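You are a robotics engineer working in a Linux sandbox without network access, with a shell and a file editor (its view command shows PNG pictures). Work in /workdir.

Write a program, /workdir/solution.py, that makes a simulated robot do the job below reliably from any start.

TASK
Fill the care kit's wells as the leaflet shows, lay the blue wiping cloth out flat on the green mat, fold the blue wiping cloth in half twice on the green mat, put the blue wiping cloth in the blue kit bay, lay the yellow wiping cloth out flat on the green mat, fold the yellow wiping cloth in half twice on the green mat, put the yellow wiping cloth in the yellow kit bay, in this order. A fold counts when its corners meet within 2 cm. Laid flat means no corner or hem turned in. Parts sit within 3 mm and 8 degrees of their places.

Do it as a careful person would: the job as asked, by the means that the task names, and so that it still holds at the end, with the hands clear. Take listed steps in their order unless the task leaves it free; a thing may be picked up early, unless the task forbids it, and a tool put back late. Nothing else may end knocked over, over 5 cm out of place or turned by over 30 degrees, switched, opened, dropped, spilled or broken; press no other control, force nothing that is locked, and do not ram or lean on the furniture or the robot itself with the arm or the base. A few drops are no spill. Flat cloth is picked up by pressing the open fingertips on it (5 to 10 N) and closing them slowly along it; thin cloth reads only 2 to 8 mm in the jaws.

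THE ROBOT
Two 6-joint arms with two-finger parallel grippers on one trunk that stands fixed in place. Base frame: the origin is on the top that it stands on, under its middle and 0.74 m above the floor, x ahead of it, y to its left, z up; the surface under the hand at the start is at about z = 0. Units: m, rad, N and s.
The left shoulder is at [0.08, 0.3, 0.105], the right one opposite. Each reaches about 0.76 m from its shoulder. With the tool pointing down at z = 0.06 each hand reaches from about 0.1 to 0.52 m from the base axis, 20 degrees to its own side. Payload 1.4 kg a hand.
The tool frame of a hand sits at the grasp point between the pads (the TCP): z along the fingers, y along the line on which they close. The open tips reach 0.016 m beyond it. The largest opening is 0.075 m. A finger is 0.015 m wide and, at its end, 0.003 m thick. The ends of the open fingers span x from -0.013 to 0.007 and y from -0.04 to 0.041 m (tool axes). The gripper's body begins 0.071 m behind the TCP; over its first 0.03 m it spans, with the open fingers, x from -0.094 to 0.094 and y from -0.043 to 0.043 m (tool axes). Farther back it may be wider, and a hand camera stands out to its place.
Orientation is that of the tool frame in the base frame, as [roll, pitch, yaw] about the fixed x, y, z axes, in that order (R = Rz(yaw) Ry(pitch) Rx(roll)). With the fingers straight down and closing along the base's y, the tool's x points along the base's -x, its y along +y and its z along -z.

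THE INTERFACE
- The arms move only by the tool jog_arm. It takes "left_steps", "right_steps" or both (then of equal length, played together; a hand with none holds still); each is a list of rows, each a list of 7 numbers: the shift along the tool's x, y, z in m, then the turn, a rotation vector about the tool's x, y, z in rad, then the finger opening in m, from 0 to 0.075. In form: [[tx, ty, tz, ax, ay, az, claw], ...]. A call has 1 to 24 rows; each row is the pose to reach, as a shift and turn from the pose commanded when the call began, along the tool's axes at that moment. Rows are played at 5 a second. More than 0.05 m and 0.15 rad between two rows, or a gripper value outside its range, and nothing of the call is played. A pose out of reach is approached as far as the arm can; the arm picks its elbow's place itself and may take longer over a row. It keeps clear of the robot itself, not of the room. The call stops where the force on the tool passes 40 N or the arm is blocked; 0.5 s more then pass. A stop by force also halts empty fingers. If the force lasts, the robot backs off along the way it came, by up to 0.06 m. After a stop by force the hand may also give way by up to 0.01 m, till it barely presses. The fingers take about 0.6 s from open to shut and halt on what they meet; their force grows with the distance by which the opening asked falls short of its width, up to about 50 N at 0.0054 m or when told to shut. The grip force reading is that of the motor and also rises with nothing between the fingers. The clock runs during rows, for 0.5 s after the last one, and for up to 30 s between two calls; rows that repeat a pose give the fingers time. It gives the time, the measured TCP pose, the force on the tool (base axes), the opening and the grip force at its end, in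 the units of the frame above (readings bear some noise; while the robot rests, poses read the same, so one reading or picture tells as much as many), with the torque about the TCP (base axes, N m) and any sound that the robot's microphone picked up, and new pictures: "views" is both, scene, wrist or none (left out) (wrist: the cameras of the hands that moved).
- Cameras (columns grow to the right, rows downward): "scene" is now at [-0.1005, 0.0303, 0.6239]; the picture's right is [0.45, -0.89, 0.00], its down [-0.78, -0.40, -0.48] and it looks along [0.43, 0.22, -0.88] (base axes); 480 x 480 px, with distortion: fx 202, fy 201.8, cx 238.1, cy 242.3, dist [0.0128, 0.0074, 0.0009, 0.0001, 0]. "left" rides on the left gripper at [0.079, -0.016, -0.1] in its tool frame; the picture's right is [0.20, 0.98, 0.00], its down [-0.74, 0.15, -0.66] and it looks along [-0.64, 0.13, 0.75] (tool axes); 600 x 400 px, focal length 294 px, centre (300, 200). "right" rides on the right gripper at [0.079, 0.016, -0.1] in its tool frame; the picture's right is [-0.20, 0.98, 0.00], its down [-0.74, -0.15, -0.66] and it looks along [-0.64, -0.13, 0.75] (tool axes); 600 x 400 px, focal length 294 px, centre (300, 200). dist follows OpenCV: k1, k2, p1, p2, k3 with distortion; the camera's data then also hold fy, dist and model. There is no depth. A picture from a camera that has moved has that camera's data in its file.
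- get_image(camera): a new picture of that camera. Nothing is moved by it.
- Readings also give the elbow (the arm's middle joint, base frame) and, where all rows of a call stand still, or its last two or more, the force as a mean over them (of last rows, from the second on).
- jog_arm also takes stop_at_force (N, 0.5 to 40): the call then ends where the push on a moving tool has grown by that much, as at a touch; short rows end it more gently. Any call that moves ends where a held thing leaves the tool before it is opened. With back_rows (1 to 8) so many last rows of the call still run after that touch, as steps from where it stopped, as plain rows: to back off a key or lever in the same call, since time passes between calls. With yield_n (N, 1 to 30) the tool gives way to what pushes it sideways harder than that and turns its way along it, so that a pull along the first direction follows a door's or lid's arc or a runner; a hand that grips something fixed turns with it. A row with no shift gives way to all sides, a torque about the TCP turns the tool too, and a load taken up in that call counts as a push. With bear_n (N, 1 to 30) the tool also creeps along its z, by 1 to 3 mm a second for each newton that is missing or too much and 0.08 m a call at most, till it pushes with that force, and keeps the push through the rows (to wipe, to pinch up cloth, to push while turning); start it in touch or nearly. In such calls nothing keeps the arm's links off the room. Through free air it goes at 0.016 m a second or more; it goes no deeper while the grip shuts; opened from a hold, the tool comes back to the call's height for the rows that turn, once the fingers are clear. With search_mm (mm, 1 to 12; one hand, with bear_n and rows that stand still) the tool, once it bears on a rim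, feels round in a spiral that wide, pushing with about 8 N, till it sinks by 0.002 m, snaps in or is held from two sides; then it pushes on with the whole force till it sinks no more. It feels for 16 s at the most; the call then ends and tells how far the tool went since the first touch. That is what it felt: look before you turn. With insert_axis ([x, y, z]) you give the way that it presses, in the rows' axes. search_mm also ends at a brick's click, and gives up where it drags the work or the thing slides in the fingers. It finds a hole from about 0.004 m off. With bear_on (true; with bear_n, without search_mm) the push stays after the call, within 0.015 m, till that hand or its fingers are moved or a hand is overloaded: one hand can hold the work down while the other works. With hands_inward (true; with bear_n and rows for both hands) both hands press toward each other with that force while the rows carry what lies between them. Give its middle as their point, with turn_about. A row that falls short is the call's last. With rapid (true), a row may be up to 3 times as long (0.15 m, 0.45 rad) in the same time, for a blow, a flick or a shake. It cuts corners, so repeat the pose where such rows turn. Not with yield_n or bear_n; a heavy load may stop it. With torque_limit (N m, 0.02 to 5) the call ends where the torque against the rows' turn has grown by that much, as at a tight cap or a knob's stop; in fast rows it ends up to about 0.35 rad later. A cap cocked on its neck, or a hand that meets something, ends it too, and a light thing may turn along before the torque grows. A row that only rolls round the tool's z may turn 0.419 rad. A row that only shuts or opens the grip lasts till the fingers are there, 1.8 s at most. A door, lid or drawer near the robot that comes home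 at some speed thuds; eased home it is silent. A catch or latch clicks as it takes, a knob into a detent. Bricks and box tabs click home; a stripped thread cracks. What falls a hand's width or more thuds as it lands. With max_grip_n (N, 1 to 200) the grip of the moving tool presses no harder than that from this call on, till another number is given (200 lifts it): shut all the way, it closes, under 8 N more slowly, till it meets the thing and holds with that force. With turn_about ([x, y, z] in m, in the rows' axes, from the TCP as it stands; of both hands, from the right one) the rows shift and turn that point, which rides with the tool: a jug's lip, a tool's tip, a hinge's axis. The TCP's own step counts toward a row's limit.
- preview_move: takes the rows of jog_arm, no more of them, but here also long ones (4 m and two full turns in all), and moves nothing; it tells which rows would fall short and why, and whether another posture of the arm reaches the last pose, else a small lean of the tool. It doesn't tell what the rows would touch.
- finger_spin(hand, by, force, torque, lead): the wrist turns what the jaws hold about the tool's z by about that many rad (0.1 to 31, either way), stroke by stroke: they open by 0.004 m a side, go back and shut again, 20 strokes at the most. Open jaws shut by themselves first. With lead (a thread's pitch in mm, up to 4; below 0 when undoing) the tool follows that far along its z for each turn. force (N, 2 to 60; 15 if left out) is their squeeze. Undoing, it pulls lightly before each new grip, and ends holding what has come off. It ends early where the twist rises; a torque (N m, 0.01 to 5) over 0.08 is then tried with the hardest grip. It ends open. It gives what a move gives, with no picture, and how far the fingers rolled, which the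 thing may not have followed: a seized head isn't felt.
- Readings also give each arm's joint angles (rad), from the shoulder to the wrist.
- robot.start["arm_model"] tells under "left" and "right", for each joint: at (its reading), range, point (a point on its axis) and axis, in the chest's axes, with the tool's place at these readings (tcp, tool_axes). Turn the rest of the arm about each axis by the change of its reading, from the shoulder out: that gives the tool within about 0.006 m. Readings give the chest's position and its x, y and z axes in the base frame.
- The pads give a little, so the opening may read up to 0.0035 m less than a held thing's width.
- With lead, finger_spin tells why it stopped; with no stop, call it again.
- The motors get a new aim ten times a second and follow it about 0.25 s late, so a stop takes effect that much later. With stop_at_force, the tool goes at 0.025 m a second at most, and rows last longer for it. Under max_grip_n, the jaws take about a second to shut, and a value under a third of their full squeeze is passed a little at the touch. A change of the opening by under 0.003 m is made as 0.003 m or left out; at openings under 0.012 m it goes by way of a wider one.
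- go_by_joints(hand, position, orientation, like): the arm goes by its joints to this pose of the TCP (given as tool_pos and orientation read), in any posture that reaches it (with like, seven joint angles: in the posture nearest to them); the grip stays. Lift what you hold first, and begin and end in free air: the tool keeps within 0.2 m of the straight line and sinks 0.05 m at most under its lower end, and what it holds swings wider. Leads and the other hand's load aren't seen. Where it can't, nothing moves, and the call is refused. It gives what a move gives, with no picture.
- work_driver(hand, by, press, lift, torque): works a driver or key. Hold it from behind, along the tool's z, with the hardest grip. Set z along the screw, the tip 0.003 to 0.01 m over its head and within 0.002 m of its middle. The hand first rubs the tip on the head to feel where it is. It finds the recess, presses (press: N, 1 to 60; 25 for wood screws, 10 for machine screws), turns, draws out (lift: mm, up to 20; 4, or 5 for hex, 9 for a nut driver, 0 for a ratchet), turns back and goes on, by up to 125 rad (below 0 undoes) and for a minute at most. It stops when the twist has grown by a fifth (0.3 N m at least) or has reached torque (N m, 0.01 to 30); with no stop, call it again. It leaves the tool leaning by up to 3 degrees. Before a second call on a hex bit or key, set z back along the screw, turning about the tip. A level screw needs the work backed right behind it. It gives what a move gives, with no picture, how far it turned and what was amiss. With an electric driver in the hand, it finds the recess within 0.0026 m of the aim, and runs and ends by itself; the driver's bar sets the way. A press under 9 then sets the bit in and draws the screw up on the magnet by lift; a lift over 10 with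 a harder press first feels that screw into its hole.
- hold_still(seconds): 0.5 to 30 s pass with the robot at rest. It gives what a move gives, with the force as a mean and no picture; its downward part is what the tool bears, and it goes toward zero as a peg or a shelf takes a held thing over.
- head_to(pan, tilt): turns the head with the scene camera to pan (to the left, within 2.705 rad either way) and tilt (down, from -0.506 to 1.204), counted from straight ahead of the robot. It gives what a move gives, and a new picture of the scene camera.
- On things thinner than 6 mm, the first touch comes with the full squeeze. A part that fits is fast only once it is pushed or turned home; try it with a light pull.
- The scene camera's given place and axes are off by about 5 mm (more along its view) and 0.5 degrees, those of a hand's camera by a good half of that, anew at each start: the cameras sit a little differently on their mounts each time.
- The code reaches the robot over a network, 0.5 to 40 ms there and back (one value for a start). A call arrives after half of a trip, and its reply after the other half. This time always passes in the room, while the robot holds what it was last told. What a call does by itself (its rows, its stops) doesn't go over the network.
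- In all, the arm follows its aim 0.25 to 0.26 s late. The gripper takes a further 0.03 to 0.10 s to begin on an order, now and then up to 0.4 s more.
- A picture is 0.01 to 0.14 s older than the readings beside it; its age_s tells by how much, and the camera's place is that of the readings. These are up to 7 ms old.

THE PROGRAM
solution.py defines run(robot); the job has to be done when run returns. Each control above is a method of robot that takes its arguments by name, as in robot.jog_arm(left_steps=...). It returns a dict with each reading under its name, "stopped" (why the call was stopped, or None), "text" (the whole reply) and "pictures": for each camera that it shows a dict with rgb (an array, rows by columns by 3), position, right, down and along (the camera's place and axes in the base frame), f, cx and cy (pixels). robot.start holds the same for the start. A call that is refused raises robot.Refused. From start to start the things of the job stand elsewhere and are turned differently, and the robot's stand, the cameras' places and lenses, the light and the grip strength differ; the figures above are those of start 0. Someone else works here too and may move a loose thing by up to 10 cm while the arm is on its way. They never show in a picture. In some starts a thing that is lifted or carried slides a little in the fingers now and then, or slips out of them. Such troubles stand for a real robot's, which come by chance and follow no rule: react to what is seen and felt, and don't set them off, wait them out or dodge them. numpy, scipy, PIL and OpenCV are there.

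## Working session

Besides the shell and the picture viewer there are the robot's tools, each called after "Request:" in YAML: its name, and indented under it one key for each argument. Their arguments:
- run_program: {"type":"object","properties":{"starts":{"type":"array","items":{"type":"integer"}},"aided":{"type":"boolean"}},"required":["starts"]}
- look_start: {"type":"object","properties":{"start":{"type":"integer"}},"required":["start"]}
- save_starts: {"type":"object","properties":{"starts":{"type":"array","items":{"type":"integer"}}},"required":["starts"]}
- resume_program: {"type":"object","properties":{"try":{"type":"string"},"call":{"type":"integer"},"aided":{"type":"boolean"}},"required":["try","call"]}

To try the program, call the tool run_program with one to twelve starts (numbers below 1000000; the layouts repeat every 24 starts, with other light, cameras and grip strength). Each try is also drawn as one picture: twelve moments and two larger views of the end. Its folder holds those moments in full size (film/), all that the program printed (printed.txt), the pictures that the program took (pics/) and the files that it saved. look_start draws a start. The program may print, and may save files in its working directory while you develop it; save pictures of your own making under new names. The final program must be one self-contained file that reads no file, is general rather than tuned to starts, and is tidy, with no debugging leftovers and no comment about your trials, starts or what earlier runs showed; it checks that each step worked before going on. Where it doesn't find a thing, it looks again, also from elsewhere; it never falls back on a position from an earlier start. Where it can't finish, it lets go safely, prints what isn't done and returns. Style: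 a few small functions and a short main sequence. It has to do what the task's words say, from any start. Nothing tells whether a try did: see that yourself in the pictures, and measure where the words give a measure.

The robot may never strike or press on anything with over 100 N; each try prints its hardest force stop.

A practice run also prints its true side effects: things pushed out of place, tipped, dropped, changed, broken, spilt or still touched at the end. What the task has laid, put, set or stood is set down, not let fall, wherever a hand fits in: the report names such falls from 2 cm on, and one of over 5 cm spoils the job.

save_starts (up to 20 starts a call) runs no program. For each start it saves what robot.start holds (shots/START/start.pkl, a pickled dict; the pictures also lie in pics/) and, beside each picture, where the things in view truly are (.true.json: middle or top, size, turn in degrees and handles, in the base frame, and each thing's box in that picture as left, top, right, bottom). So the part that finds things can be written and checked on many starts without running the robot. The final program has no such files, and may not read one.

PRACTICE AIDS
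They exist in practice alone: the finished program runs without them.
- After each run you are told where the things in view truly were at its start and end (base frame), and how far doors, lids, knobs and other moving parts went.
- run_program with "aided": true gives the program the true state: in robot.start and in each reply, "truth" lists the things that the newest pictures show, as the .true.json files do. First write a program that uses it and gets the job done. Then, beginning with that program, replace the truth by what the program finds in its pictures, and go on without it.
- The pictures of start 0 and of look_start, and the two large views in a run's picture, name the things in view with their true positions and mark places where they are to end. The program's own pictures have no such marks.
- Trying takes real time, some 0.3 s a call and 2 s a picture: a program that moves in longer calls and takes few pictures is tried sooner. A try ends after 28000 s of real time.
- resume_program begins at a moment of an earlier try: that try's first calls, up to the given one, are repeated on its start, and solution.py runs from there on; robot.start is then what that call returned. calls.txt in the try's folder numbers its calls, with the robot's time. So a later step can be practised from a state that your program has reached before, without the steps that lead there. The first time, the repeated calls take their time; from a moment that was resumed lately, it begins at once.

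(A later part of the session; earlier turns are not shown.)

```bash
cd /workdir && sed -n 330,650p src/cloth.py
```

```text
    return turn + np.array([yaw_of(rig.left, left), yaw_of(rig.right, right)])


def choose_pair(rig, outline, luck):
    """Pinches for both hands, best at the two ends of a hem that was not laid down last; None if there are none."""
    corners = corners_of(outline)
    ways = [[(corner, way) for corner in corners for way in pinches_at(rig, arm, corner.point, corner.inward)]
            for arm in rig.arms]
    merits = {corner.index: corner.merit + luck.normal(0, 0.15) for corner in corners}
    pairs = []
    for (first, left), (second, right) in itertools.product(*ways):
        line, yaws = first.point - second.point, yaws_abreast(rig, left.pose, right.pose)
        around = CELL * abs(wrap(first.index - second.index, len(outline)))
        hem = abs(norm(line) - SIDE) < 0.035 and around < 1.15 * norm(line)
        diagonal = norm(line) > SIDE + 0.035 and min(first.merit, second.merit) > 0.5
        again = norm(apply(rig.mat @ LAID_OUT, SQUARE[:2]) - [first.point, second.point]).max() < 0.05
        merit = (merits[first.index] + merits[second.index] + 1.2 * hem - 1.5 * diagonal - again
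                 + 4 * min(norm(line), 0.26) + 0.3 * unit(line)[1]
                 - left.cost - right.cost - np.sum(0.2 * (yaws < 0) + 0.5 * (np.abs(yaws) > np.pi)))
        if norm(line) > 0.15 and unit(line)[1] > -0.3 + 0.6 * (line[0] > 0):
            pairs.append((merit, left, right))
    for _, left, right in sorted(pairs, key=lambda pair: -pair[0]):
        hovers = (arm.leaned(raised(way.pose, 0.12)) for arm, way in zip(rig.arms, (left, right)))
        if min(arms_apart(rig, left.pose, right.pose), arms_apart(rig, *hovers)) > 0.06:
            return dict(zip(rig.arms, (left, right)))
    return None


def lay_by_two(rig, pinches):
    """Lifts the cloth by two points, draws it taut between them and trails it back over the mat."""
    pinch(rig, pinches)
    line = tip_of(rig.left.aim) - tip_of(rig.right.aim)
    yaws = np.radians(np.where(yaws_abreast(rig, rig.left.aim, rig.right.aim) > 0, (32, 135), (-70, -35)))

    def hold(span, *places, **options):
        places, cants = np.hsplit(np.array(places), [3])
        glide(rig, {arm: rig.mat @ LAID_OUT @ hand_pose(places + (0, side * span / 2 - abs(0.148 - span / 2), 0),
                                                        yaw, 0, np.sign(yaw) * cants[:, 0])
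                    for arm, side, yaw in zip(rig.arms, (1, -1), yaws)}, **options)
        check_held(pinches)
        return norm(tip_of(rig.left.pose) - tip_of(rig.right.pose))

    glide(rig, {arm: [raised(arm.aim, 0.12)] for arm in rig.arms})
    for span in np.arange(max(norm(line) - 0.01, 0.2), 1.5 * SIDE, 0.012):
        taut = hold(span, (0.08, -0.03, 0.33, 0))
        if span - taut > 0.006:
            break
    hold(taut, (0.24, 0, 0.32, 0), rest=2)
    hold(min(taut - 0.003, 0.35), (-0.05, 0, 0.04, 0.7 * CANT), (-0.137, 0, 0.01, CANT), speed=0.13)
    release(rig, rig.arms)


def trail(rig, arm):
    """Lets the cloth hang from one hand, so that its folds fall open, and trails it over the mat."""
    places = np.array([(0.11, -0.4, 0.44), (0.11, -0.4, 0.37), (0.03, -0.04, 0.07), (0.02, 0, 0.011)])
    places[:, 1] += 0.13 if arm is rig.left else -0.06
    glide(rig, {arm: [raised(arm.aim, max(0, 0.16 - arm.aim[2, 3])), *rig.mat @ hand_pose(places, 0.3)]}, speed=0.2)
    release(rig, [arm])


def lay_by_one(rig, outline, luck):
    ways = [(corner.merit - way.cost + luck.normal(0, 0.15), arm, way) for corner in corners_of(outline)
            for arm in rig.arms for way in pinches_at(rig, arm, corner.point, corner.inward)]
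    if not ways:
        raise Trouble("no edge of it is within reach")
    _, arm, way = max(ways, key=lambda each: each[0])
    rig.swing({other: rest_pose(other) for other in rig.arms if other is not arm})
    pinch(rig, {arm: way})
    trail(rig, arm)


def set_down(rig):
    """Lays whatever cloth a hand still holds aloft on the mat, lets go of it and lifts both hands clear."""
    carrier = next((arm for arm in rig.arms if holds_cloth(arm) and tip_of(arm.pose)[2] > 0.04), None)
    for arm in sorted(rig.arms, key=lambda arm: arm is carrier):
        with contextlib.suppress(Trouble):
            trail(rig, arm) if arm is carrier else release(rig, [arm])
        with contextlib.suppress(Trouble):
            rise(rig, arm)
            if carrier:
                rig.swing({arm: rest_pose(arm)})


def sides_of(box):
    return norm(box - np.roll(box, -1, 0))


def box_of(rig, outline):
    """The corners of the outline's rectangle, as near left, near right, far right, far left."""
    box = rectangle_of(outline)[0]
    return box[np.argsort((heading(box - box.mean(0)) - heading(rig.mat[:, 1])) % (2 * np.pi))]


def well_placed(rig, box):
    """Whether the open cloth lies on the mat, clear of the tray, and where both hands can fold it."""
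    return (np.abs(apply(np.linalg.inv(rig.mat), box)).max() < MAT_HALF + 0.002
            and apply(np.linalg.inv(rig.tray), box)[:, 1].max() < TRAY_BOX[2] - 0.028
            and norm(box[2] - rig.right.base) < 0.605 and norm(box[0] - rig.left.base) > 0.145)


def smooth_out(rig, colour, outline, tolerance):
    """Smooths the corners and hems of a cloth that lies open in its place. Gives its outline and whether it is flat."""
    for rounds in range(3):
        box, stray = box_of(rig, outline), rectangle_of(outline)[1]
        if stray > 0.036 or np.abs(sides_of(box) - SIDE).max() > 0.025 or not well_placed(rig, box):
            break
        flaws = flaws_of(outline, box)
        if (rounds or not flaws) and stray < tolerance and sides_of(box).min() > SIDE - tolerance - 0.003:
            return outline, True
        if rounds == 2 or not flaws:
            break
        for point, inward, short in flaws:
            smooth(rig, point, inward, np.clip(2 * short + 0.014, 0.04, 0.064))
        outline = sight_cloth(rig, colour, box.mean(0))
    return outline, False


def part_corners(rig, colour, outline):
    """If the cloth lies folded to a triangle, slides the upper corner off the lower one. Gives the outline."""
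    ends = outline[list(divmod(norm(outline[:, None] - outline).argmax(), len(outline)))]
    areas = norm(np.cross(outline - ends[0], outline - ends[1])) / 2
    if norm(ends[0] - ends[1]) < 1.2 * SIDE or not 0.4 * SIDE ** 2 < area_of(outline) < 1.3 * areas.max():
        return outline
    apex = outline[areas.argmax()]
    inward = unit(ends.mean(0) - apex)
    drag(rig, apex + 0.035 * inward, 0.04 * inward)
    return sight_cloth(rig, colour, middle_of(outline))


def spread(rig, colour, luck, guess=None):
    """Lays the cloth out again and again until it lies flat on the mat; gives its outline."""
    for lays in range(1, 30):
        outline = sight_cloth(rig, colour, guess)
        try:
            outline, flat = smooth_out(rig, colour, outline, min(0.009 + 0.0003 * lays, 0.014))
            if flat:
                return outline
            outline = part_corners(rig, colour, outline)
            if (lays % 7 or area_of(outline) > 0.55 * SIDE ** 2) and (pair := choose_pair(rig, outline, luck)):
                lay_by_two(rig, pair)
            else:
                lay_by_one(rig, outline, luck)
            guess = rig.mat[:3, 3]
        except Trouble as trouble:
            print(f"Laying the cloth out again: {trouble}.")
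            set_down(rig)
            guess = middle_of(outline)
    raise Trouble("it would not lie flat")


def sight_folded(rig, colour, expected):
    """The corners of the folded cloth, which has to have the shape of the rectangle `expected`."""
    outline = sight_cloth(rig, colour, expected.mean(0))
    box = box_of(rig, outline)
    if rectangle_of(outline)[1] > 0.025 or np.abs(sides_of(box) - sides_of(expected)).max() > 0.025:
        raise Trouble("the fold has not come out square")
    return box


def hems_at(box, index):
    """The directions in which the two sides leave this corner."""
    return unit(box[[index - 1, index - 3]] - box[index])


def sight_corner(rig, colour, box, index):
    """Takes a close look at one corner of the folded cloth; gives the corner of all layers together, and the top one's."""
    corner, ways = box[index], hems_at(box, index)
    view = rig.look_from(rig.left, corner + 0.03 * ways.sum(0) + 0.24 * UP, corner)
    depths = [hem_depths(view, colour, corner + 0.018 * along, along, inward) for inward, along in (ways, ways[::-1])]
    return corner + np.transpose(depths) @ ways


def even_up(rig, colour, box, index, lower, offset=0):
    """Smooths one corner of the upper half and slides it to `offset` from the lower one, which was last seen at `lower`.

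    Gives where the lower one is now."""
    ways = hems_at(box, index)
    for attempt in range(4):
        rim, top = sight_corner(rig, colour, box, index)
        lower = rim + np.clip(ways @ (lower - rim), 0, np.where(ways @ (top - rim) > 0.002, 0.004, 1)) @ ways
        miss = lower + offset - top
        if attempt == 0:
            smooth(rig, top, unit(ways.sum(0)))
        elif norm(miss) < 0.004 + 0.003 * attempt:
            return lower
        elif attempt < 3:
            drag(rig, top + 0.025 * ways.sum(0), miss)
    raise Trouble("its corners would not meet")


def close_corners(rig, colour, box, lowest):
    """Smooths the top of the twice-folded cloth until its corners meet the lowest one, with enough to spare for the way."""
    ways = hems_at(box, 2)
    smooth(rig, box[2] + FLAP_FROM_CORNER * ways[0], ways[1])
    rim, top = sight_corner(rig, colour, box, 2)
    for attempt in range(3):
        behind = ways @ (top - rim)
        if attempt and behind.max() > 0.009:
            along, inward = ways[behind.argsort()]
            top = top - behind.max() * inward
            slide_out(rig, top + 0.02 * along, inward, behind.max())
        smooth(rig, top, unit(ways.sum(0)))
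        rim, top = sight_corner(rig, colour, box, 2)
        if norm([rim - top, rim - lowest, top + LOST_ON_THE_WAY * ways.sum(0) - lowest]).max() < 0.015 + 0.0015 * attempt:
            return
    raise Trouble("its corners would not meet")


def arch(first, last, profile, yaw, turn=0.0, cant=CANT):
    """Hand poses between two points, from a profile of shares of the way and heights. The hand rolls over on the way."""
    shares, heights = np.transpose(profile)
    return hand_pose(first + np.outer(shares, last - first) + np.outer(heights, UP), yaw + turn * shares, 0, -cant * shares)


def corner_tip(outline, corner, inward):
    depths = (outline - corner) @ inward
    return outline[depths < depths.min() + 0.003].mean(0) - inward * (depths.min() + 0.003) / 2


def raise_flap(rig, point, inward):
    """Pinches the hem up at this point and leaves it standing, so that a finger can get under it later."""
    arm = rig.left
    pinch(rig, {arm: best_pinch(rig, arm, point, inward, depth=0.03, step=0.0006)})
    rig.set_grip(arm, [0.016, 0.016])
    glide(rig, {arm: [raised(arm.aim, 0.05)]}, speed=0.08)


def fold_across(rig, outline, box):
    """Brings the near corners on to the far ones, a hand on each."""
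    inward = unit(box.mean(0) - box)
    pinches = {arm: best_pinch(rig, arm, corner_tip(outline, corner, way), way, (0, 1, 0))
               for arm, corner, way in zip(rig.arms, box, inward)}
    pinch(rig, pinches)
    yaws = np.array([yaw_of(arm, way.pose) for arm, way in pinches.items()])
    turns = wrap(heading(inward[[3, 2]]) - np.pi / 2 - [0.2, 0] - yaws)

    def carry(inset, *profile, **options):
        ends = box + np.sqrt(2) * inset * inward
        glide(rig, {arm: arch(ends[index], ends[3 - index] + TOP_LEAD[index], profile, yaws[index], turns[index], (0.7, 0.4)[index])
                    for index, arm in enumerate(rig.arms)}, **options)
        check_held(rig.arms)

    carry(0.008, (0.05, 0.025), (0.3, 0.08), (0.5, 0.09), speed=0.1, rest=1)
    taut = norm(tip_of(rig.left.pose) - tip_of(rig.right.pose))
    carry((SIDE - taut) / 2 + 0.002, (0.6, 0.065), (0.85, 0.022), (1, 0.008), speed=0.06, rest=4)
    release(rig, rig.arms)


def fold_along(rig, box, left, right):
    """Brings the left edge on to the right one, so that the lower half's corners `left` and `right` meet."""
    arm, (_, down_left), (down_right, _) = rig.left, hems_at(box, 3), hems_at(box, 2)
    first = box[3] + ((left - box[3]) @ down_left + FLAP_FROM_CORNER) * down_left
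    last = right + FLAP_FROM_CORNER * down_right
    inward = unit(last - first)
    pinch(rig, {arm: best_pinch(rig, arm, first, inward, (1, 0, 0), depth=0.034, step=0.0012)})
    profile = (0.05, 0.025), (0.25, 0.044), (0.5, 0.05), (0.7, 0.04), (0.87, 0.028), (1, 0.012)
    glide(rig, {arm: arch(first + 0.032 * inward, last - 0.024 * inward, profile, yaw_of(arm, arm.aim), cant=CANT2)}, speed=0.08, rest=3)
    check_held([arm])
    release(rig, [arm])


def fold_twice(rig, colour, outline):
    """Folds the flat cloth away from the robot and then to the right; gives the corners of the square that is left."""
    flat = box_of(rig, outline)
    right, left = outline[KDTree(outline).query(flat[2:])[1]]
    inward, along = hems_at(flat, 3)
    left = left + 0.005 * along  # The flap takes up this much of the hem.
    raise_flap(rig, flat[3] + (FLAP_FROM_CORNER + 0.006) * along, inward)
    fold_across(rig, outline, flat)
    half = sight_folded(rig, colour, (flat + flat[[3, 2, 2, 3]]) / 2)
    left = even_up(rig, colour, half, 3, left, offset=0.006 * inward - 0.002 * along)
    right = even_up(rig, colour, half, 2, right)
    half = sight_folded(rig, colour, half)
    fold_along(rig, half, left, right)
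    quarter = sight_folded(rig, colour, (half + half[[1, 1, 2, 2]]) / 2)
    close_corners(rig, colour, quarter, right)
    return sight_folded(rig, colour, quarter)


def check_in_bay(rig, colour):
    """Checks that none of the cloth shows on the bay's rim or beyond it."""
    bay = rig.tray @ level(BAY_X[colour], 0)
    rise(rig, rig.left)
    view = rig.look_from(rig.left, apply(bay, (0, -0.03, 0.32)), bay[:3, 3])
    rim = box_outline(*(BAY_HALF + 0.004) * np.array([-1, 1, -1, 1]), 30)[0] + TRAY_TOP * UP
    if (view.label_at(view.project(apply(bay, rim))) == colour).mean() > 0.2:
        raise Trouble("it lies across the rim of its bay")


def put_in_bay(rig, colour, box):
    """Draws the folded cloth over the tray's rim by the corner where its folds meet, steering it like a trailer."""
    arm, inward = rig.left, unit(box[2] - box[0])
    find_tray_again(rig)
    pinch(rig, {arm: best_pinch(rig, arm, box[0] + APEX * inward, inward, (1, 0, 0), step=0.002)})
    ends = np.array([tip_of(arm.aim), apply(rig.tray, (BAY_X[colour] - 0.056, 0.062, TRAY_FLOOR + 0.012))])
    ways = np.array([-inward, rig.tray[:3, :3] @ ahead(2.255)])
    axle, shares = CubicHermiteSpline((0, 1), ends - DRAWBAR * ways, 0.45 * ways), np.linspace(0.04, 1, 25)
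    ways, lifts = unit(axle(shares, 1)), np.interp(shares, (0, 0.3, 0.85, 1), (0, 0.04, 0.035, 0))
    glide(rig, {arm: hand_pose(axle(shares) + DRAWBAR * ways + np.outer(lifts, UP), heading(ways) - np.pi / 2)},
          speed=0.08, rest=2)
    check_held([arm])
    release(rig, [arm])
    check_in_bay(rig, colour)


def stow_cloth(rig, colour):
    """Lays the cloth out flat, folds it and puts it in its bay; begins again where a step has gone wrong."""
    luck, guess = np.random.default_rng(colour), None
    for _ in range(4):
        outline, guess = spread(rig, colour, luck, guess), rig.mat[:3, 3]
        try:
            return put_in_bay(rig, colour, fold_twice(rig, colour, outline))
        except Trouble as trouble:
            print(f"Beginning the cloth again: {trouble}.")
            set_down(rig)
    raise Trouble("it would not stay folded")
```

```bash
cd /workdir && cat src/core.py
```

```text
"""Fills the care kit's wells, then spreads, folds and stows the two wiping cloths."""
import contextlib
import itertools
from collections import namedtuple

import cv2
import numpy as np
from scipy import ndimage
from scipy.interpolate import CubicHermiteSpline
from scipy.spatial import KDTree
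from scipy.spatial.transform import Rotation

UP = np.array([0.0, 0.0, 1.0])
OPEN = 0.075
TIP = np.array([-0.003, 0.0, 0.016])
MAT_HALF, MAT_TOP = 0.185, 0.002
HEAD_POLE = np.array([-0.02, 0.0, 0.0])

# The tray's frame lies midway between its bays: x towards the blue bay, y towards the wells.
TRAY_BOX, TRAY_TOP, TRAY_FLOOR = (-0.196, 0.196, -0.0985, 0.1825), 0.024, 0.0045
BAY_HALF, PAD_HALF, WELL_ROW, WELL_PLAY = 0.095, 0.091, 0.142, 0.0008
HIDDEN, SHADE, BLACK, WHITE, RED, ORANGE, YELLOW, GREEN, DEEP_GREEN, BLUE, PURPLE = range(11)
BAY_X = {BLUE: 0.097, YELLOW: -0.097}

# The parts in the leaflet's order. A band is (foot, top, half length, half width, colour).
Part = namedtuple("Part", "name well_x round grip_z bands")
PARTS = (
    Part("cleaner bottle", -0.1627, True, 0.058, ((0, .033, .021, .021, BLUE), (.033, .074, .021, .021, WHITE),
                                                  (.074, .082, .021, .021, BLUE), (.094, .110, .011, .011, WHITE))),
    Part("defoamer bottle", -0.1038, True, 0.040, ((0, .023, .016, .016, ORANGE), (.023, .054, .016, .016, WHITE),
                                                   (.054, .061, .016, .016, ORANGE), (.070, .085, .010, .010, BLACK))),
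    Part("test strip tube", -0.0528, True, 0.050, ((0, .029, .013, .013, YELLOW), (.029, .056, .013, .013, WHITE),
                                                   (.056, .062, .013, .013, YELLOW), (.062, .074, .014, .014, WHITE))),
    Part("grease pot", 0.0063, True, 0.022, ((0, .033, .023, .023, WHITE), (.033, .044, .024, .024, RED))),
    Part("drain stopper", 0.0712, True, 0.022, ((0, .027, .018, .018, BLACK), (.027, .040, .0203, .0203, BLACK))),
    Part("fuse case", 0.1242, False, 0.024, ((0, .036, .022, .011, PURPLE), (.036, .046, .023, .012, PURPLE))),
    Part("hand brush", 0.1722, False, 0.019, ((0, .028, .028, .015, DEEP_GREEN), (.028, .044, .025, .012, WHITE))),
)


class Trouble(Exception):
    """A step did not come out as it should."""


# ---------------------------------------------------------------- geometry

def frame(shift=(0, 0, 0), turn=(0, 0, 0)):
    """Homogeneous transforms from shifts and rotation vectors; both may be stacks."""
    shift, turn = np.broadcast_arrays(np.asarray(shift, float), np.asarray(turn, float))
    out = np.zeros(shift.shape[:-1] + (4, 4))
    out[..., :3, :3] = Rotation.from_rotvec(turn.reshape(-1, 3).copy()).as_matrix().reshape(turn.shape + (3,))
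    out[..., :3, 3], out[..., 3, 3] = shift, 1
    return out


def level(x, y, yaw=0.0, z=0.0):
    return frame((x, y, z), (0, 0, yaw))


def apply(pose, points):
    return np.asarray(points) @ np.swapaxes(pose[..., :3, :3], -1, -2) + (
        pose[..., :3, 3] if np.ndim(points) == 1 else pose[..., None, :3, 3])


def turn_of(pose):
    return Rotation.from_matrix(pose[..., :3, :3]).as_rotvec()


def raised(pose, by):
    return frame(UP * by) @ pose


def heading(vector):
    return np.arctan2(vector[..., 1], vector[..., 0])


def ahead(yaw):
    return np.stack([np.cos(yaw), np.sin(yaw), np.zeros_like(yaw)], -1)


def wrap(angle, period=2 * np.pi):
    return (angle + period / 2) % period - period / 2


def norm(vector):
    return np.linalg.norm(vector, axis=-1)


def unit(vector):
    return vector / (norm(vector)[..., None] + 1e-12)


def hand_pose(tip, yaw, tilt=0.0, cant=0.0):
    """The tool with its fingertips at `tip` and its camera facing `yaw`. The fingers point that way by `tilt`,
    and to the right of it by `cant`."""
    yaw, tilt, cant = (np.asarray(angle, float)[..., None] for angle in (yaw, tilt, cant))
    return frame(tip, yaw * UP) @ frame(turn=cant * [-1, 0, 0]) @ frame(turn=(np.pi - tilt) * [0, 1, 0]) @ frame(-TIP)


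def tip_of(pose):
    return apply(pose, TIP)


def between(first, last, count=8):
    """`count` poses on the straight way from `first` (left out) to `last`."""
    share = np.arange(1, count + 1)[:, None] / count
    step = np.linalg.inv(first) @ last
    return first @ frame(share * step[:3, 3], share * turn_of(step))


# ---------------------------------------------------------------- arms

class Arm:
    """One arm's kinematics, as read and as corrected by the errors that the pictures reveal."""
    JOINTS = [0, 1, 3, 4, 5, 6]
    STIFFNESS = np.array([80, 80, 80, 10, 10, 10])
    STRAIGHT_ELBOW = 0.24
    # Joint zeros, sag, backlash, the base's place and the camera's mount.
    ERROR_SPREAD = np.r_[.008, .012, .015, .03, .03, .03, [.015] * 3, [.05] * 3, [.002] * 6,
                         [.003] * 3, .006, .015, .004, [.003] * 3, [.005] * 3]

    def __init__(self, side, start, errors):
        self.side, self.errors = side, errors
        model, chest = start["arm_model"][side], np.array(start["chest position"])
        self.at, self.limits, self.axes = (np.array(model[key])[self.JOINTS] for key in ("at", "range", "axis"))
        self.points = np.array(model["point"])[self.JOINTS] + chest
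        self.tool = frame(model["tcp"] + chest, Rotation.from_matrix(np.transpose(model["tool_axes"])).as_rotvec())
        self.base = self.points[0] * [1, 1, 0]
        self.straighten()
        self.read(start)
        self.mount = np.linalg.inv(self.chain(self.q)[-1] @ self.tool) @ camera_pose(start["pictures"][side])
        self.command, self.goal, self.grip = self.q, self.q, OPEN

    def straighten(self):
        """Restates the model with the arm pointing ahead and the wrist in its plane, as `inverse` needs it."""
        straight = np.r_[0, self.at[1:4], self.limits[4].mean(), 0]
        links = self.chain(straight)
        self.points = np.array([apply(link, point) for link, point in zip(links, self.points)])
        self.axes = np.array([link[:3, :3] @ axis for link, axis in zip(links, self.axes)])
        self.at, self.tool = straight, links[-1] @ self.tool
        self.wrist = self.points[5] + self.axes[5] * ((self.points[4] - self.points[5]) @ self.axes[5])

    def read(self, reply):
        self.q = np.array(reply[self.side + "_joint angles"])[self.JOINTS]
        self.width = reply[self.side + "_gripper_width"]

    def chain(self, q):
        turns = frame(self.points, (q - self.at)[..., None] * self.axes) @ frame(-self.points)
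        return list(itertools.accumulate(np.moveaxis(turns, -3, 0), np.matmul))

    def inverse(self, pose):
        """Joint angles for poses as read; NaN where the arm is too short."""
        wrist = apply(pose @ np.linalg.inv(self.tool), self.wrist) - self.base
        swing = heading(wrist)
        rest = (np.linalg.inv(frame(turn=swing[..., None] * UP) @ self.tool) @ pose)[..., :3, :3]
        pitch = np.arctan2(rest[..., 0, 2], rest[..., 2, 2])
        yaw, roll = np.arcsin(-rest[..., 1, 2].clip(-1, 1)), np.arctan2(rest[..., 1, 0], rest[..., 1, 1])
        knots = (np.vstack([self.points[1:4], self.wrist]) - self.base) @ [1, 0, 1j]
        upper, fore, hand = np.diff(knots)
        span = norm(wrist[..., :2]) + 1j * wrist[..., 2] - hand * np.exp(-1j * pitch) - knots[0]
        with np.errstate(invalid="ignore"):
            bend = np.arccos((abs(upper) ** 2 + abs(span) ** 2 - abs(fore) ** 2) / (2 * abs(upper) * abs(span)))
            elbow = abs(upper) * np.exp(1j * (np.angle(span) + bend))
            first, second = np.angle(upper / elbow), np.angle(fore / (span - elbow))
        signs = np.sign([self.axes[0, 2], 1, 1, 1, self.axes[4] @ self.tool[:3, 0], self.axes[5] @ self.tool[:3, 2]])
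        return self.at + signs * np.stack([swing, first, second - first, pitch - second, yaw, roll], -1)

    def levers(self, q, spot, force):
        """The joints' torques that make this spot of the hand push with that force."""
        links = self.chain(q)
        return np.stack([np.cross(link[..., :3, :3] @ axis, apply(links[-1], spot) - apply(link, point)) @ force
                         for link, point, axis in zip(links, self.points, self.axes)], -1)

    def windup(self, force):
        """How far the soft joints have to be sent beyond their goal for the fingertips to push with this force."""
        return self.levers(self.goal, apply(self.tool, TIP), force) / self.STIFFNESS

    def true_pose(self, q, errors=None, lag=0.0):
        zero, sag, backlash, base, _ = np.split(self.errors if errors is None else errors, 5, -1)
        levers = self.levers(q, self.wrist + 0.06 * self.tool[:3, 2], -UP)
        bent = self.chain(q + zero + sag * levers + backlash * np.tanh(lag / 0.002))[-1] @ self.tool
        return frame(self.base + base[..., :3], base[..., 3:]) @ frame(-self.base) @ bent

    def camera(self, errors):
        mount = frame(errors[..., 24:27], errors[..., 27:30])
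        return self.true_pose(self.q, errors, self.command - self.q) @ self.mount @ mount

    @property
    def pose(self):
        """Where the tool truly is."""
        return self.true_pose(self.q, lag=self.command - self.q)

    @property
    def aim(self):
        """Where the tool was last sent."""
        return self.true_pose(self.goal)

    def solve(self, pose):
        """Joint angles that truly bring the tool to these poses."""
        q = self.inverse(pose)
        for _ in range(3):
            near = np.where(np.isnan(q), self.at, q)
            q = self.inverse(self.chain(near)[-1] @ self.tool @ np.linalg.inv(self.true_pose(near)) @ pose)
        return q

    def leeway(self, pose):
        """How far the hand stays from the arm's own base and from the head's pole at these poses."""
        spots = apply(pose, [self.mount[:3, 3], 0 * UP, *itertools.product((-0.09, 0.005), (-0.05, 0.05), [-0.07])])
        from_base = (spots - self.base - UP * spots[..., 2:].clip(max=0.1)) * [1, 0.8, 1]
        return np.minimum(norm(from_base), norm((spots - HEAD_POLE)[..., :2])).min(-1) - 0.094

    def room(self, pose):
        """How far (about rad) the arm stays from its limits at these poses; below zero where they are out of reach."""
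        q = self.solve(pose)
        ends = (np.minimum(q - self.limits[:, 0], self.limits[:, 1] - q) - [0, 0, .2, 0, .2, 0]).min(-1)
        return np.nan_to_num(np.min([ends, (q[..., 2] - self.STRAIGHT_ELBOW) / 5, 10 * self.leeway(pose)], 0), nan=-9.0)

    def unwound(self, pose, room):
        """These poses, turned about the fingers as far as the wrist's roll needs."""
        for _ in range(2):
            roll = self.inverse(pose)[..., 5]
            pose = pose @ frame(TIP, (roll.clip(*self.limits[5] + [room, -room]) - roll)[..., None]
                                * (self.axes[5] @ self.tool[:3, :3])) @ frame(-TIP)
        return pose

    def leaned(self, pose, room=0.04):
        """These poses, with the fingers leaning in or out about their tips as far as the joints need."""
        if (self.room(pose) >= room).all():
            return pose
        tip = tip_of(pose)
        leans = np.multiply.outer(np.radians(sorted(range(-40, 100), key=abs)), unit(np.cross(tip - self.base, UP)))
        poses = self.unwound(frame(tip, leans) @ frame(-tip) @ pose, room + 0.07)
        rooms = self.room(poses).clip(max=room)
        if (beyond := rooms.max(0) < -0.1).any():
            raise Trouble(f"the {self.side} hand does not reach {tip[beyond][0].round(2)}")
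        return np.take_along_axis(poses, (rooms - 0.03 * norm(leans)).argmax(0)[None, ..., None, None], 0)[0]

    def rows(self, path, grips):
        steps = np.linalg.inv(self.chain(self.command)[-1] @ self.tool) @ self.chain(path)[-1] @ self.tool
        return np.c_[steps[:, :3, 3], turn_of(steps), np.clip(grips, 0, OPEN)].tolist()


# ---------------------------------------------------------------- pictures

def camera_pose(picture):
    axes = np.transpose([picture["right"], picture["down"], picture["along"]])
    return frame(picture["position"], Rotation.from_matrix(axes).as_rotvec())


def colour_labels(rgb):
    hue, saturation, value = cv2.split(cv2.cvtColor(rgb / np.float32(255), cv2.COLOR_RGB2HSV))
    by_hue = np.array([RED, ORANGE, YELLOW, GREEN, BLUE, PURPLE, RED], np.uint8)
    labels = by_hue[np.digitize(hue, [9, 33, 75, 180, 238, 310])]
    plain = (saturation < np.where(labels == BLUE, 0.42, 0.3)) | (saturation * value < np.where(labels == BLUE, .13, .08))
    labels[plain] = np.where(value[plain] < 0.43, BLACK, WHITE)
    if (green := labels == GREEN).sum() > 2000:
        vivid = saturation + 0.3 * (value / np.median(value[green]) - 1).clip(0)
        labels[green & (vivid > np.percentile(saturation[green], 30) + 0.15)] = DEEP_GREEN
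    return labels


def finger_corners(width, side):
    """The corners of one finger in the tool's frame."""
    ends = (((-0.008, 0.002), 0.003, 0.016), ((-0.075, 0.010), 0.026, -0.062), ((-0.09, 0.008), 0.022, -0.085))
    return np.array([(x, side * (width / 2 + y), z) for xs, thick, z in ends for x in xs for y in (0, thick)])


class View:
    """A picture with its colours labelled and its camera's true pose."""

    def __init__(self, picture, arm=None):
        self.focal = np.array([picture["f"], picture.get("fy", picture["f"])])
        self.centre = np.array([picture["cx"], picture["cy"]]) - 0.5
        self.pose, rgb = camera_pose(picture), np.ascontiguousarray(picture["rgb"])
        if "dist" in picture:
            matrix = np.vstack([np.c_[np.diag(self.focal), self.centre], [0, 0, 1]])
            rgb = cv2.undistort(rgb, matrix, np.array(picture["dist"], float))
        self.rgb = cv2.GaussianBlur(rgb.astype(np.float32), (0, 0), 0.7)
        self.labels = colour_labels(self.rgb)
        if arm:
            self.hide_hand(self.pose @ np.linalg.inv(arm.mount @ frame(arm.errors[24:27], arm.errors[27:])), arm.width)

    def hide_hand(self, tool, width):
        near = np.zeros(self.labels.shape, np.uint8)
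        near[int(0.8 * len(near)):] = 1
        for side in (-1, 1):
            outline = self.project(apply(tool, finger_corners(width, side)))
            cv2.fillConvexPoly(near, cv2.convexHull(outline.astype(np.int32)), 1)
        dark = (self.labels == BLACK) & (cv2.dilate(near, np.ones((21, 21))) > 0)
        self.labels[dark | (cv2.erode(near, np.ones((13, 13))) > 0)] = HIDDEN

    @property
    def eye(self):
        return self.pose[:3, 3]

    def project(self, points, pose=None):
        local = apply(np.linalg.inv(self.pose if pose is None else pose), points)
        return (local[..., :2] / np.maximum(local[..., 2:], 1e-4) * self.focal + self.centre).clip(-9999, 9999)

    def ground(self, pixels, height):
        """Where the rays through these pixels meet the level `height`."""
        flat = (np.asarray(pixels, float) - self.centre) / self.focal
        rays = np.concatenate([flat, np.ones_like(flat[..., :1])], -1) @ self.pose[:3, :3].T
        return self.eye + rays * (height - self.eye[2]) / np.minimum(rays[..., 2:], -1e-3)
< truncated lines 305-310 >
...DEN)

    def edges(self, points, tangents, outward, colours, reach):
        """Seeks each model point's edge within `reach` pixels. SHADE stands for an edge that is darker inside.

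        Gives which edges were found, their pixels and their normals."""
        pixels = self.project(points)
        normals = unit((self.project(points + 1e-4 * tangents) - pixels) @ [[0, 1], [-1, 0]])
        normals *= np.sign(((self.project(points + 1e-4 * outward) - pixels) * normals).sum(1))[:, None]
        offsets = np.arange(-np.ceil(reach) - 3, np.ceil(reach) + 3.1, 0.5)
        track = (pixels[:, None] + normals[:, None] * offsets[:, None]).astype(np.float32)
        rgb, labels = cv2.remap(self.rgb, track, None, cv2.INTER_LINEAR), self.label_at(track)
        change, inner, outer, own = rgb[:, 7:-5] - rgb[:, 5:-7], labels[:, :-12], labels[:, 12:], colours[:, None]
        strength = np.where(own == SHADE, change.mean(2), np.abs(change) @ [0.3, 0.5, 0.2])
        beside = np.where(own == GREEN, outer < YELLOW, (outer != own) | (own == DEEP_GREEN))
        fits = np.where(own == SHADE, np.maximum(inner, outer) <= WHITE, (inner == own) & beside)
        fits &= (np.minimum(inner, outer) != HIDDEN) & (strength >= ndimage.maximum_filter1d(strength, 3).clip(4))
        best = np.where(fits, strength, 0)[:, 1:-1].argmax(1) + 1
        every = np.arange(len(points))
        before, peak, after = (strength[every, best + k] for k in (-1, 0, 1))
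        offset = offsets[best + 6] + 0.25 * (before - after) / np.minimum(before - 2 * peak + after, -1e-6)
        found = fits[every, best]
        return found, (pixels + normals * offset[:, None])[found], normals[found]


def robust_step(slopes, misses, stiffness, drift, reach):
    """A change of parameters that removes the pixel misses, held back by a prior and deaf to outliers."""
    step = np.zeros(len(drift))
    for scale in reach * np.array([1, 0.5, 0.25, 0.15, 0.15]):
        weights = 1 / (1 + ((misses + slopes @ step) / scale) ** 2) ** 2 / max(1, reach / 4) ** 2
        certainty = stiffness + slopes.T @ (slopes * weights[:, None])
        step = -np.linalg.solve(certainty, slopes.T @ (weights * misses) + stiffness @ drift)
    return step, certainty


def box_outline(left, right, near, far, count):
    """Points on a rectangle's sides, clear of its corners, and their outward directions."""
    outward = np.repeat(ahead(np.arange(4) * np.pi / 2).round(), count, 0)
    square = outward + np.cross(UP, outward) * np.tile(np.linspace(-0.85, 0.85, count), 4)[:, None]
    return square * [(right - left) / 2, (far - near) / 2, 0] + [(left + right) / 2, (near + far) / 2, 0], outward


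def mat_edges(eye):
    points, outward = box_outline(-MAT_HALF, MAT_HALF, -MAT_HALF, MAT_HALF, 40)
    points[:, 2] = np.where(((eye - points) * outward).sum(1) < 0, MAT_TOP, 0)
    return points, outward, np.full(len(points), GREEN)


def tray_edges(eye):
    points, outward = box_outline(*TRAY_BOX, 30)
    points[:, 2] = np.where(((eye - points) * outward).sum(1) < 0, TRAY_TOP, 0)
    edges = [(points, outward, SHADE)]
    for colour, x in BAY_X.items():
        points, outward = box_outline(x - PAD_HALF, x + PAD_HALF, -PAD_HALF, PAD_HALF, 16)
        seen = ((eye - points) * outward).sum(1) < 0.1 * eye[2]
        edges.append((points[seen] + UP * TRAY_FLOOR, outward[seen], colour))
    for part in PARTS:
        along, across = np.add(part.bands[0][2:4], WELL_PLAY)
        ring = ahead(np.arange(20) * np.pi / 10)
        points, outward = (ring * along, ring) if part.round else box_outline(-across, across, -along, along, 5)
        edges.append((points + [part.well_x, WELL_ROW, TRAY_TOP], outward, SHADE))
    points, outward, colours = zip(*edges)
    return np.vstack(points), np.vstack(outward), np.repeat(colours, [len(group) for group in points])


# ---------------------------------------------------------------- the robot at its table

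class Rig:
    """Moves the arms and takes pictures. Each picture of the mat or the tray refines one joint estimate of
    their places and of the arms' and cameras' errors."""
    LEFT, RIGHT, SCENE, MAT, TRAY, SHOT = (slice(a, b) for a, b in itertools.pairwise((0, 30, 60, 66, 69, 72, 78)))
    SPREAD = np.r_[Arm.ERROR_SPREAD, Arm.ERROR_SPREAD, .006, .006, .012, [.01] * 3, [.02, .02, .06] * 2,
                   [.0007] * 3, [.003] * 3]

    def __init__(self, robot):
        self.robot = robot
        self.state, self.doubt = np.zeros(len(self.SPREAD)), np.diag(self.SPREAD ** 2)
        self.left = Arm("left", robot.start, self.state[self.LEFT])
        self.right = Arm("right", robot.start, self.state[self.RIGHT])
        self.arms = (self.left, self.right)

    @property
    def mat(self):
        return level(*self.state[self.MAT])

    @property
    def tray(self):
        return level(*self.state[self.TRAY])

    def snap(self, arm=None):
        name = arm.side if arm else "scene"
        return View(self.robot.get_image(camera=name)["pictures"][name], arm)

    def look(self, arm=None):
        return self.register(self.snap(arm), arm)

    def register(self, view, arm):
        """Fits the edges of the mat and the tray to the view, and gives it back with its true pose."""
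        given = view.pose

        def camera(state):
            scene, shot = state[..., self.SCENE], state[..., self.SHOT]
            pose = (arm.camera(state[..., self.LEFT if arm is self.left else self.RIGHT]) if arm
                    else given @ frame(scene[..., :3], scene[..., 3:]))
            return pose @ frame(shot[..., :3], shot[..., 3:])

        self.state[self.SHOT] = self.doubt[self.SHOT] = self.doubt[:, self.SHOT] = 0
        self.doubt[self.SHOT, self.SHOT] = np.diag(self.SPREAD[self.SHOT] ** 2)
        prior, stiffness = self.state.copy(), np.linalg.inv(self.doubt)
        for reach in (32, 16, 8, 4, 3, 2.5):
            states = self.state + 1e-6 * np.eye(len(prior) + 1, len(prior), -1)
            cameras = camera(states)
            view.pose = cameras[0]
            misses = np.hstack([self.edge_misses(view, cameras, states[:, part], model, reach)
                                for part, model in ((self.MAT, mat_edges), (self.TRAY, tray_edges))])
            slopes = (misses[1:] - misses[0]).T / 1e-6
            expected = np.sqrt(((slopes @ self.doubt) * slopes).sum(1))
            likely = np.abs(misses[0] - slopes @ (self.state - prior)) < 3.5 * expected + 1
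            step, certainty = robust_step(slopes[likely], misses[0, likely], stiffness, self.state - prior, reach)
            self.state += step
        self.doubt, view.pose = np.linalg.inv(certainty), camera(self.state)
        return view

    @staticmethod
    def edge_misses(view, cameras, places, model, reach):
        places = frame(places * [1, 1, 0], places * UP)
        local, outward, colours = model(apply(np.linalg.inv(places[0]), view.eye))
        if reach > 8:
            local, outward, colours = (values[colours != SHADE] for values in (local, outward, colours))
        outward = outward @ places[0, :3, :3].T
        found, pixels, normals = view.edges(apply(places[0], local), np.cross(UP, outward), outward, colours, reach)
        return ((view.project(apply(places, local[found]), cameras) - pixels) * normals).sum(-1)

    def jog(self, **arguments):
        try:
            reply = self.robot.jog_arm(**arguments)
        except self.robot.Refused as refusal:
            raise Trouble(f"the robot refused a move: {refusal}") from refusal
        for arm in self.arms:
            arm.read(reply)
        return reply

    def rebase(self, arm):
        """Makes the measured pose the commanded one, after a move that the robot has cut short."""
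        pose = arm.chain(arm.q)[-1] @ arm.tool
        with contextlib.suppress(self.robot.Refused):
            self.robot.go_by_joints(hand=arm.side, position=pose[:3, 3].tolist(),
                                    orientation=Rotation.from_matrix(pose[:3, :3]).as_euler("xyz").tolist())

    def play(self, paths, grips=None, trimmed=False, **options):
        """Plays joint paths, one for each arm that moves. `trimmed` keeps the correction that `settle` found."""
        count = len(next(iter(paths.values())))
        grips = {arm: np.broadcast_to((grips or {}).get(arm, arm.grip), count) for arm in paths}
        trims = {arm: (arm.command - arm.goal) * trimmed for arm in paths}
        paths = {arm: np.clip(path, *(arm.limits + [0.005, -0.005]).T) for arm, path in paths.items()}
        for chunk in np.array_split(np.arange(count), -(-count // 24)):
            rows = {arm.side + "_steps": arm.rows(path[chunk] + trims[arm], grips[arm][chunk])
                    for arm, path in paths.items()}
            reply = self.jog(**rows, **options)
            short = "out of reach" in reply["text"]
            stopped = reply["stopped"] or short and "the robot cut a move short"
            for arm, path in paths.items():
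                if short:
                    self.rebase(arm)
                arm.goal, arm.grip = arm.q if stopped else path[chunk[-1]], grips[arm][chunk[-1]]
                arm.command = arm.q if stopped else arm.goal + trims[arm]
            if stopped:
                raise Trouble(stopped)

    def follow(self, paths, speed=0.15, grips=None, rest=0, **options):
        """Plays finely spaced joint paths at this speed of the faster hand, then rests for so many rows."""
        if any(np.isnan(path).any() for path in paths.values()):
            raise Trouble("a move leads out of reach")
        tools = np.array([arm.chain(path)[-1] @ arm.tool for arm, path in paths.items()])
        steps = np.linalg.inv(tools[:, :-1]) @ tools[:, 1:]
        turns = norm(turn_of(steps.reshape(-1, 4, 4))).reshape(len(paths), -1)
        clock = np.r_[0, np.cumsum(np.maximum(norm(steps[..., :3, 3]) * 5 / speed, turns / 0.13).max(0) + 1e-9)]
        ticks = np.r_[np.linspace(0, clock[-1], int(clock[-1]) + 2)[1:], [clock[-1]] * rest]
        self.play({arm: np.transpose([np.interp(ticks, clock, angles) for angles in path.T])
                   for arm, path in paths.items()}, grips, **options)

    def move(self, ways, room=0.01, **options):
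        """Takes the hands in straight lines through their poses; they lean wherever the reach needs it."""
        poses = {arm: np.concatenate([*map(between, [arm.aim, *way], way)]) for arm, way in ways.items()}
        self.follow({arm: np.vstack([arm.goal, arm.solve(arm.leaned(way, room))]) for arm, way in poses.items()}, **options)

    def swing(self, poses, grips=None):
        """Takes each arm to its pose by turning the joints evenly; for free air."""
        self.follow({arm: np.linspace(arm.command, arm.solve(pose), 30) for arm, pose in poses.items()}, 0.23, grips, 1)

    def set_grip(self, arm, widths, **options):
        self.play({arm: np.tile(arm.goal, (len(widths), 1))}, {arm: widths}, trimmed=True, **options)

    def press(self, arms, force):
        """Has the fingertips push with this force from where they are, until the next move that is not `trimmed`."""
        goals = {arm: arm.goal for arm in arms}
        self.play({arm: arm.goal + [arm.windup(force * UP / 2), arm.windup(force)] for arm in arms})
        for arm, goal in goals.items():
            arm.goal = goal

    def settle(self, arm):
        """Works the joints' friction and the load's sag off, until the fingertips are where they were sent."""
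        goal, tip = arm.goal, tip_of(arm.aim)
        for _ in range(4):
            if norm(tip_of(arm.pose) - tip) < 0.0012:
                break
            self.play({arm: (arm.command + 0.7 * np.clip(goal - arm.q, -0.03, 0.03))[None]})
        arm.goal = goal

    def viewpoint(self, arm, eye, target):
        """A pose that shows `target` in the free part of the hand's picture, from `eye` or a little lower."""
        for drop in np.arange(0, 0.15, 0.02):
            place = np.asarray(eye) - UP * drop
            sight = unit(np.asarray(target) - place)
            facing = Rotation.align_vectors([sight], [[0, -0.22, 1]])[0].as_rotvec()
            rolls = np.linspace(0, 2 * np.pi, 72, endpoint=False)[:, None] * sight
            poses = frame(place, rolls) @ frame(turn=facing) @ np.linalg.inv(arm.mount)
            poses = poses[arm.room(poses) > 0.04]
            if len(poses):
                return poses[np.abs(arm.solve(poses) - arm.goal).max(1).argmin()]
        raise Trouble(f"the {arm.side} camera cannot look at {np.round(target, 2)}")

    def look_from(self, arm, eye, target):
        self.swing({arm: self.viewpoint(arm, eye, target)}, {arm: OPEN})
        return self.look(arm)


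def patches(view, colour, height):
    """The patches of one colour on the table, seen at that height, as (area, points), the largest first."""
    step = 0.004
    grid = np.stack(np.meshgrid(np.arange(0, 0.65, step), np.arange(-0.5, 0.95, step), [height]), -1)[:, :, 0]
    marks, count = ndimage.label(ndimage.binary_opening(view.label_at(view.project(grid)) == colour))
    found = [grid[marks == mark] for mark in range(1, count + 1)]
    return sorted(((len(points) * step ** 2, points) for points in found), key=lambda patch: -patch[0])


def find_square(view, colour, side, fill):
    """The middle and the turn of a square patch of that colour and size, or None."""
    for area, points in patches(view, colour, MAT_TOP):
        middle, sides, angle = cv2.minAreaRect(points[:, :2].astype(np.float32))
        if np.abs(np.divide(sides, side) - 1).max() < 0.17 and area > fill * np.prod(sides):
            return np.r_[middle, wrap(np.radians(angle), np.pi / 2)]
    return None


def find_mat_and_tray(rig):
    """Finds both in the scene camera's picture, with the left arm turned out of its way."""
    rig.robot.head_to(pan=0.35, tilt=1.0)
    rig.move({arm: [arm.leaned(raised(arm.aim, 0.1))] for arm in rig.arms})
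    squares = {}
    for swing in (-0.7, 0.9, -0.95, 0.5):
        rig.swing({rig.left: hand_pose(rig.left.base + 0.48 * ahead(swing) + 0.2 * UP, swing, 0.65)})
        view = rig.snap()
        for colour, side, fill in ((GREEN, 2 * MAT_HALF, 0.6), (BLUE, 2 * PAD_HALF, 0.7), (YELLOW, 2 * PAD_HALF, 0.7)):
            square = find_square(view, colour, side, fill)
            if square is not None:
                squares[colour] = square
        if len(squares) == 3 and abs(norm((squares[BLUE] - squares[YELLOW])[:2]) - 2 * BAY_X[BLUE]) < 0.03:
            rig.state[rig.MAT] = squares[GREEN]
            rig.state[rig.TRAY] = *(squares[BLUE] + squares[YELLOW])[:2] / 2, heading(squares[BLUE] - squares[YELLOW])
            return rig.register(view, None)
    raise Trouble("the mat and the tray were not found")


def find_tray_again(rig):
    """Fits the tray anew from above, in case it has been pushed; gives the view."""
    rig.doubt[rig.TRAY, rig.TRAY] += np.diag(rig.SPREAD[rig.TRAY] ** 2)
    return rig.look_from(rig.left, apply(rig.tray, (0, -0.04, 0.34)), rig.tray[:3, 3])
```

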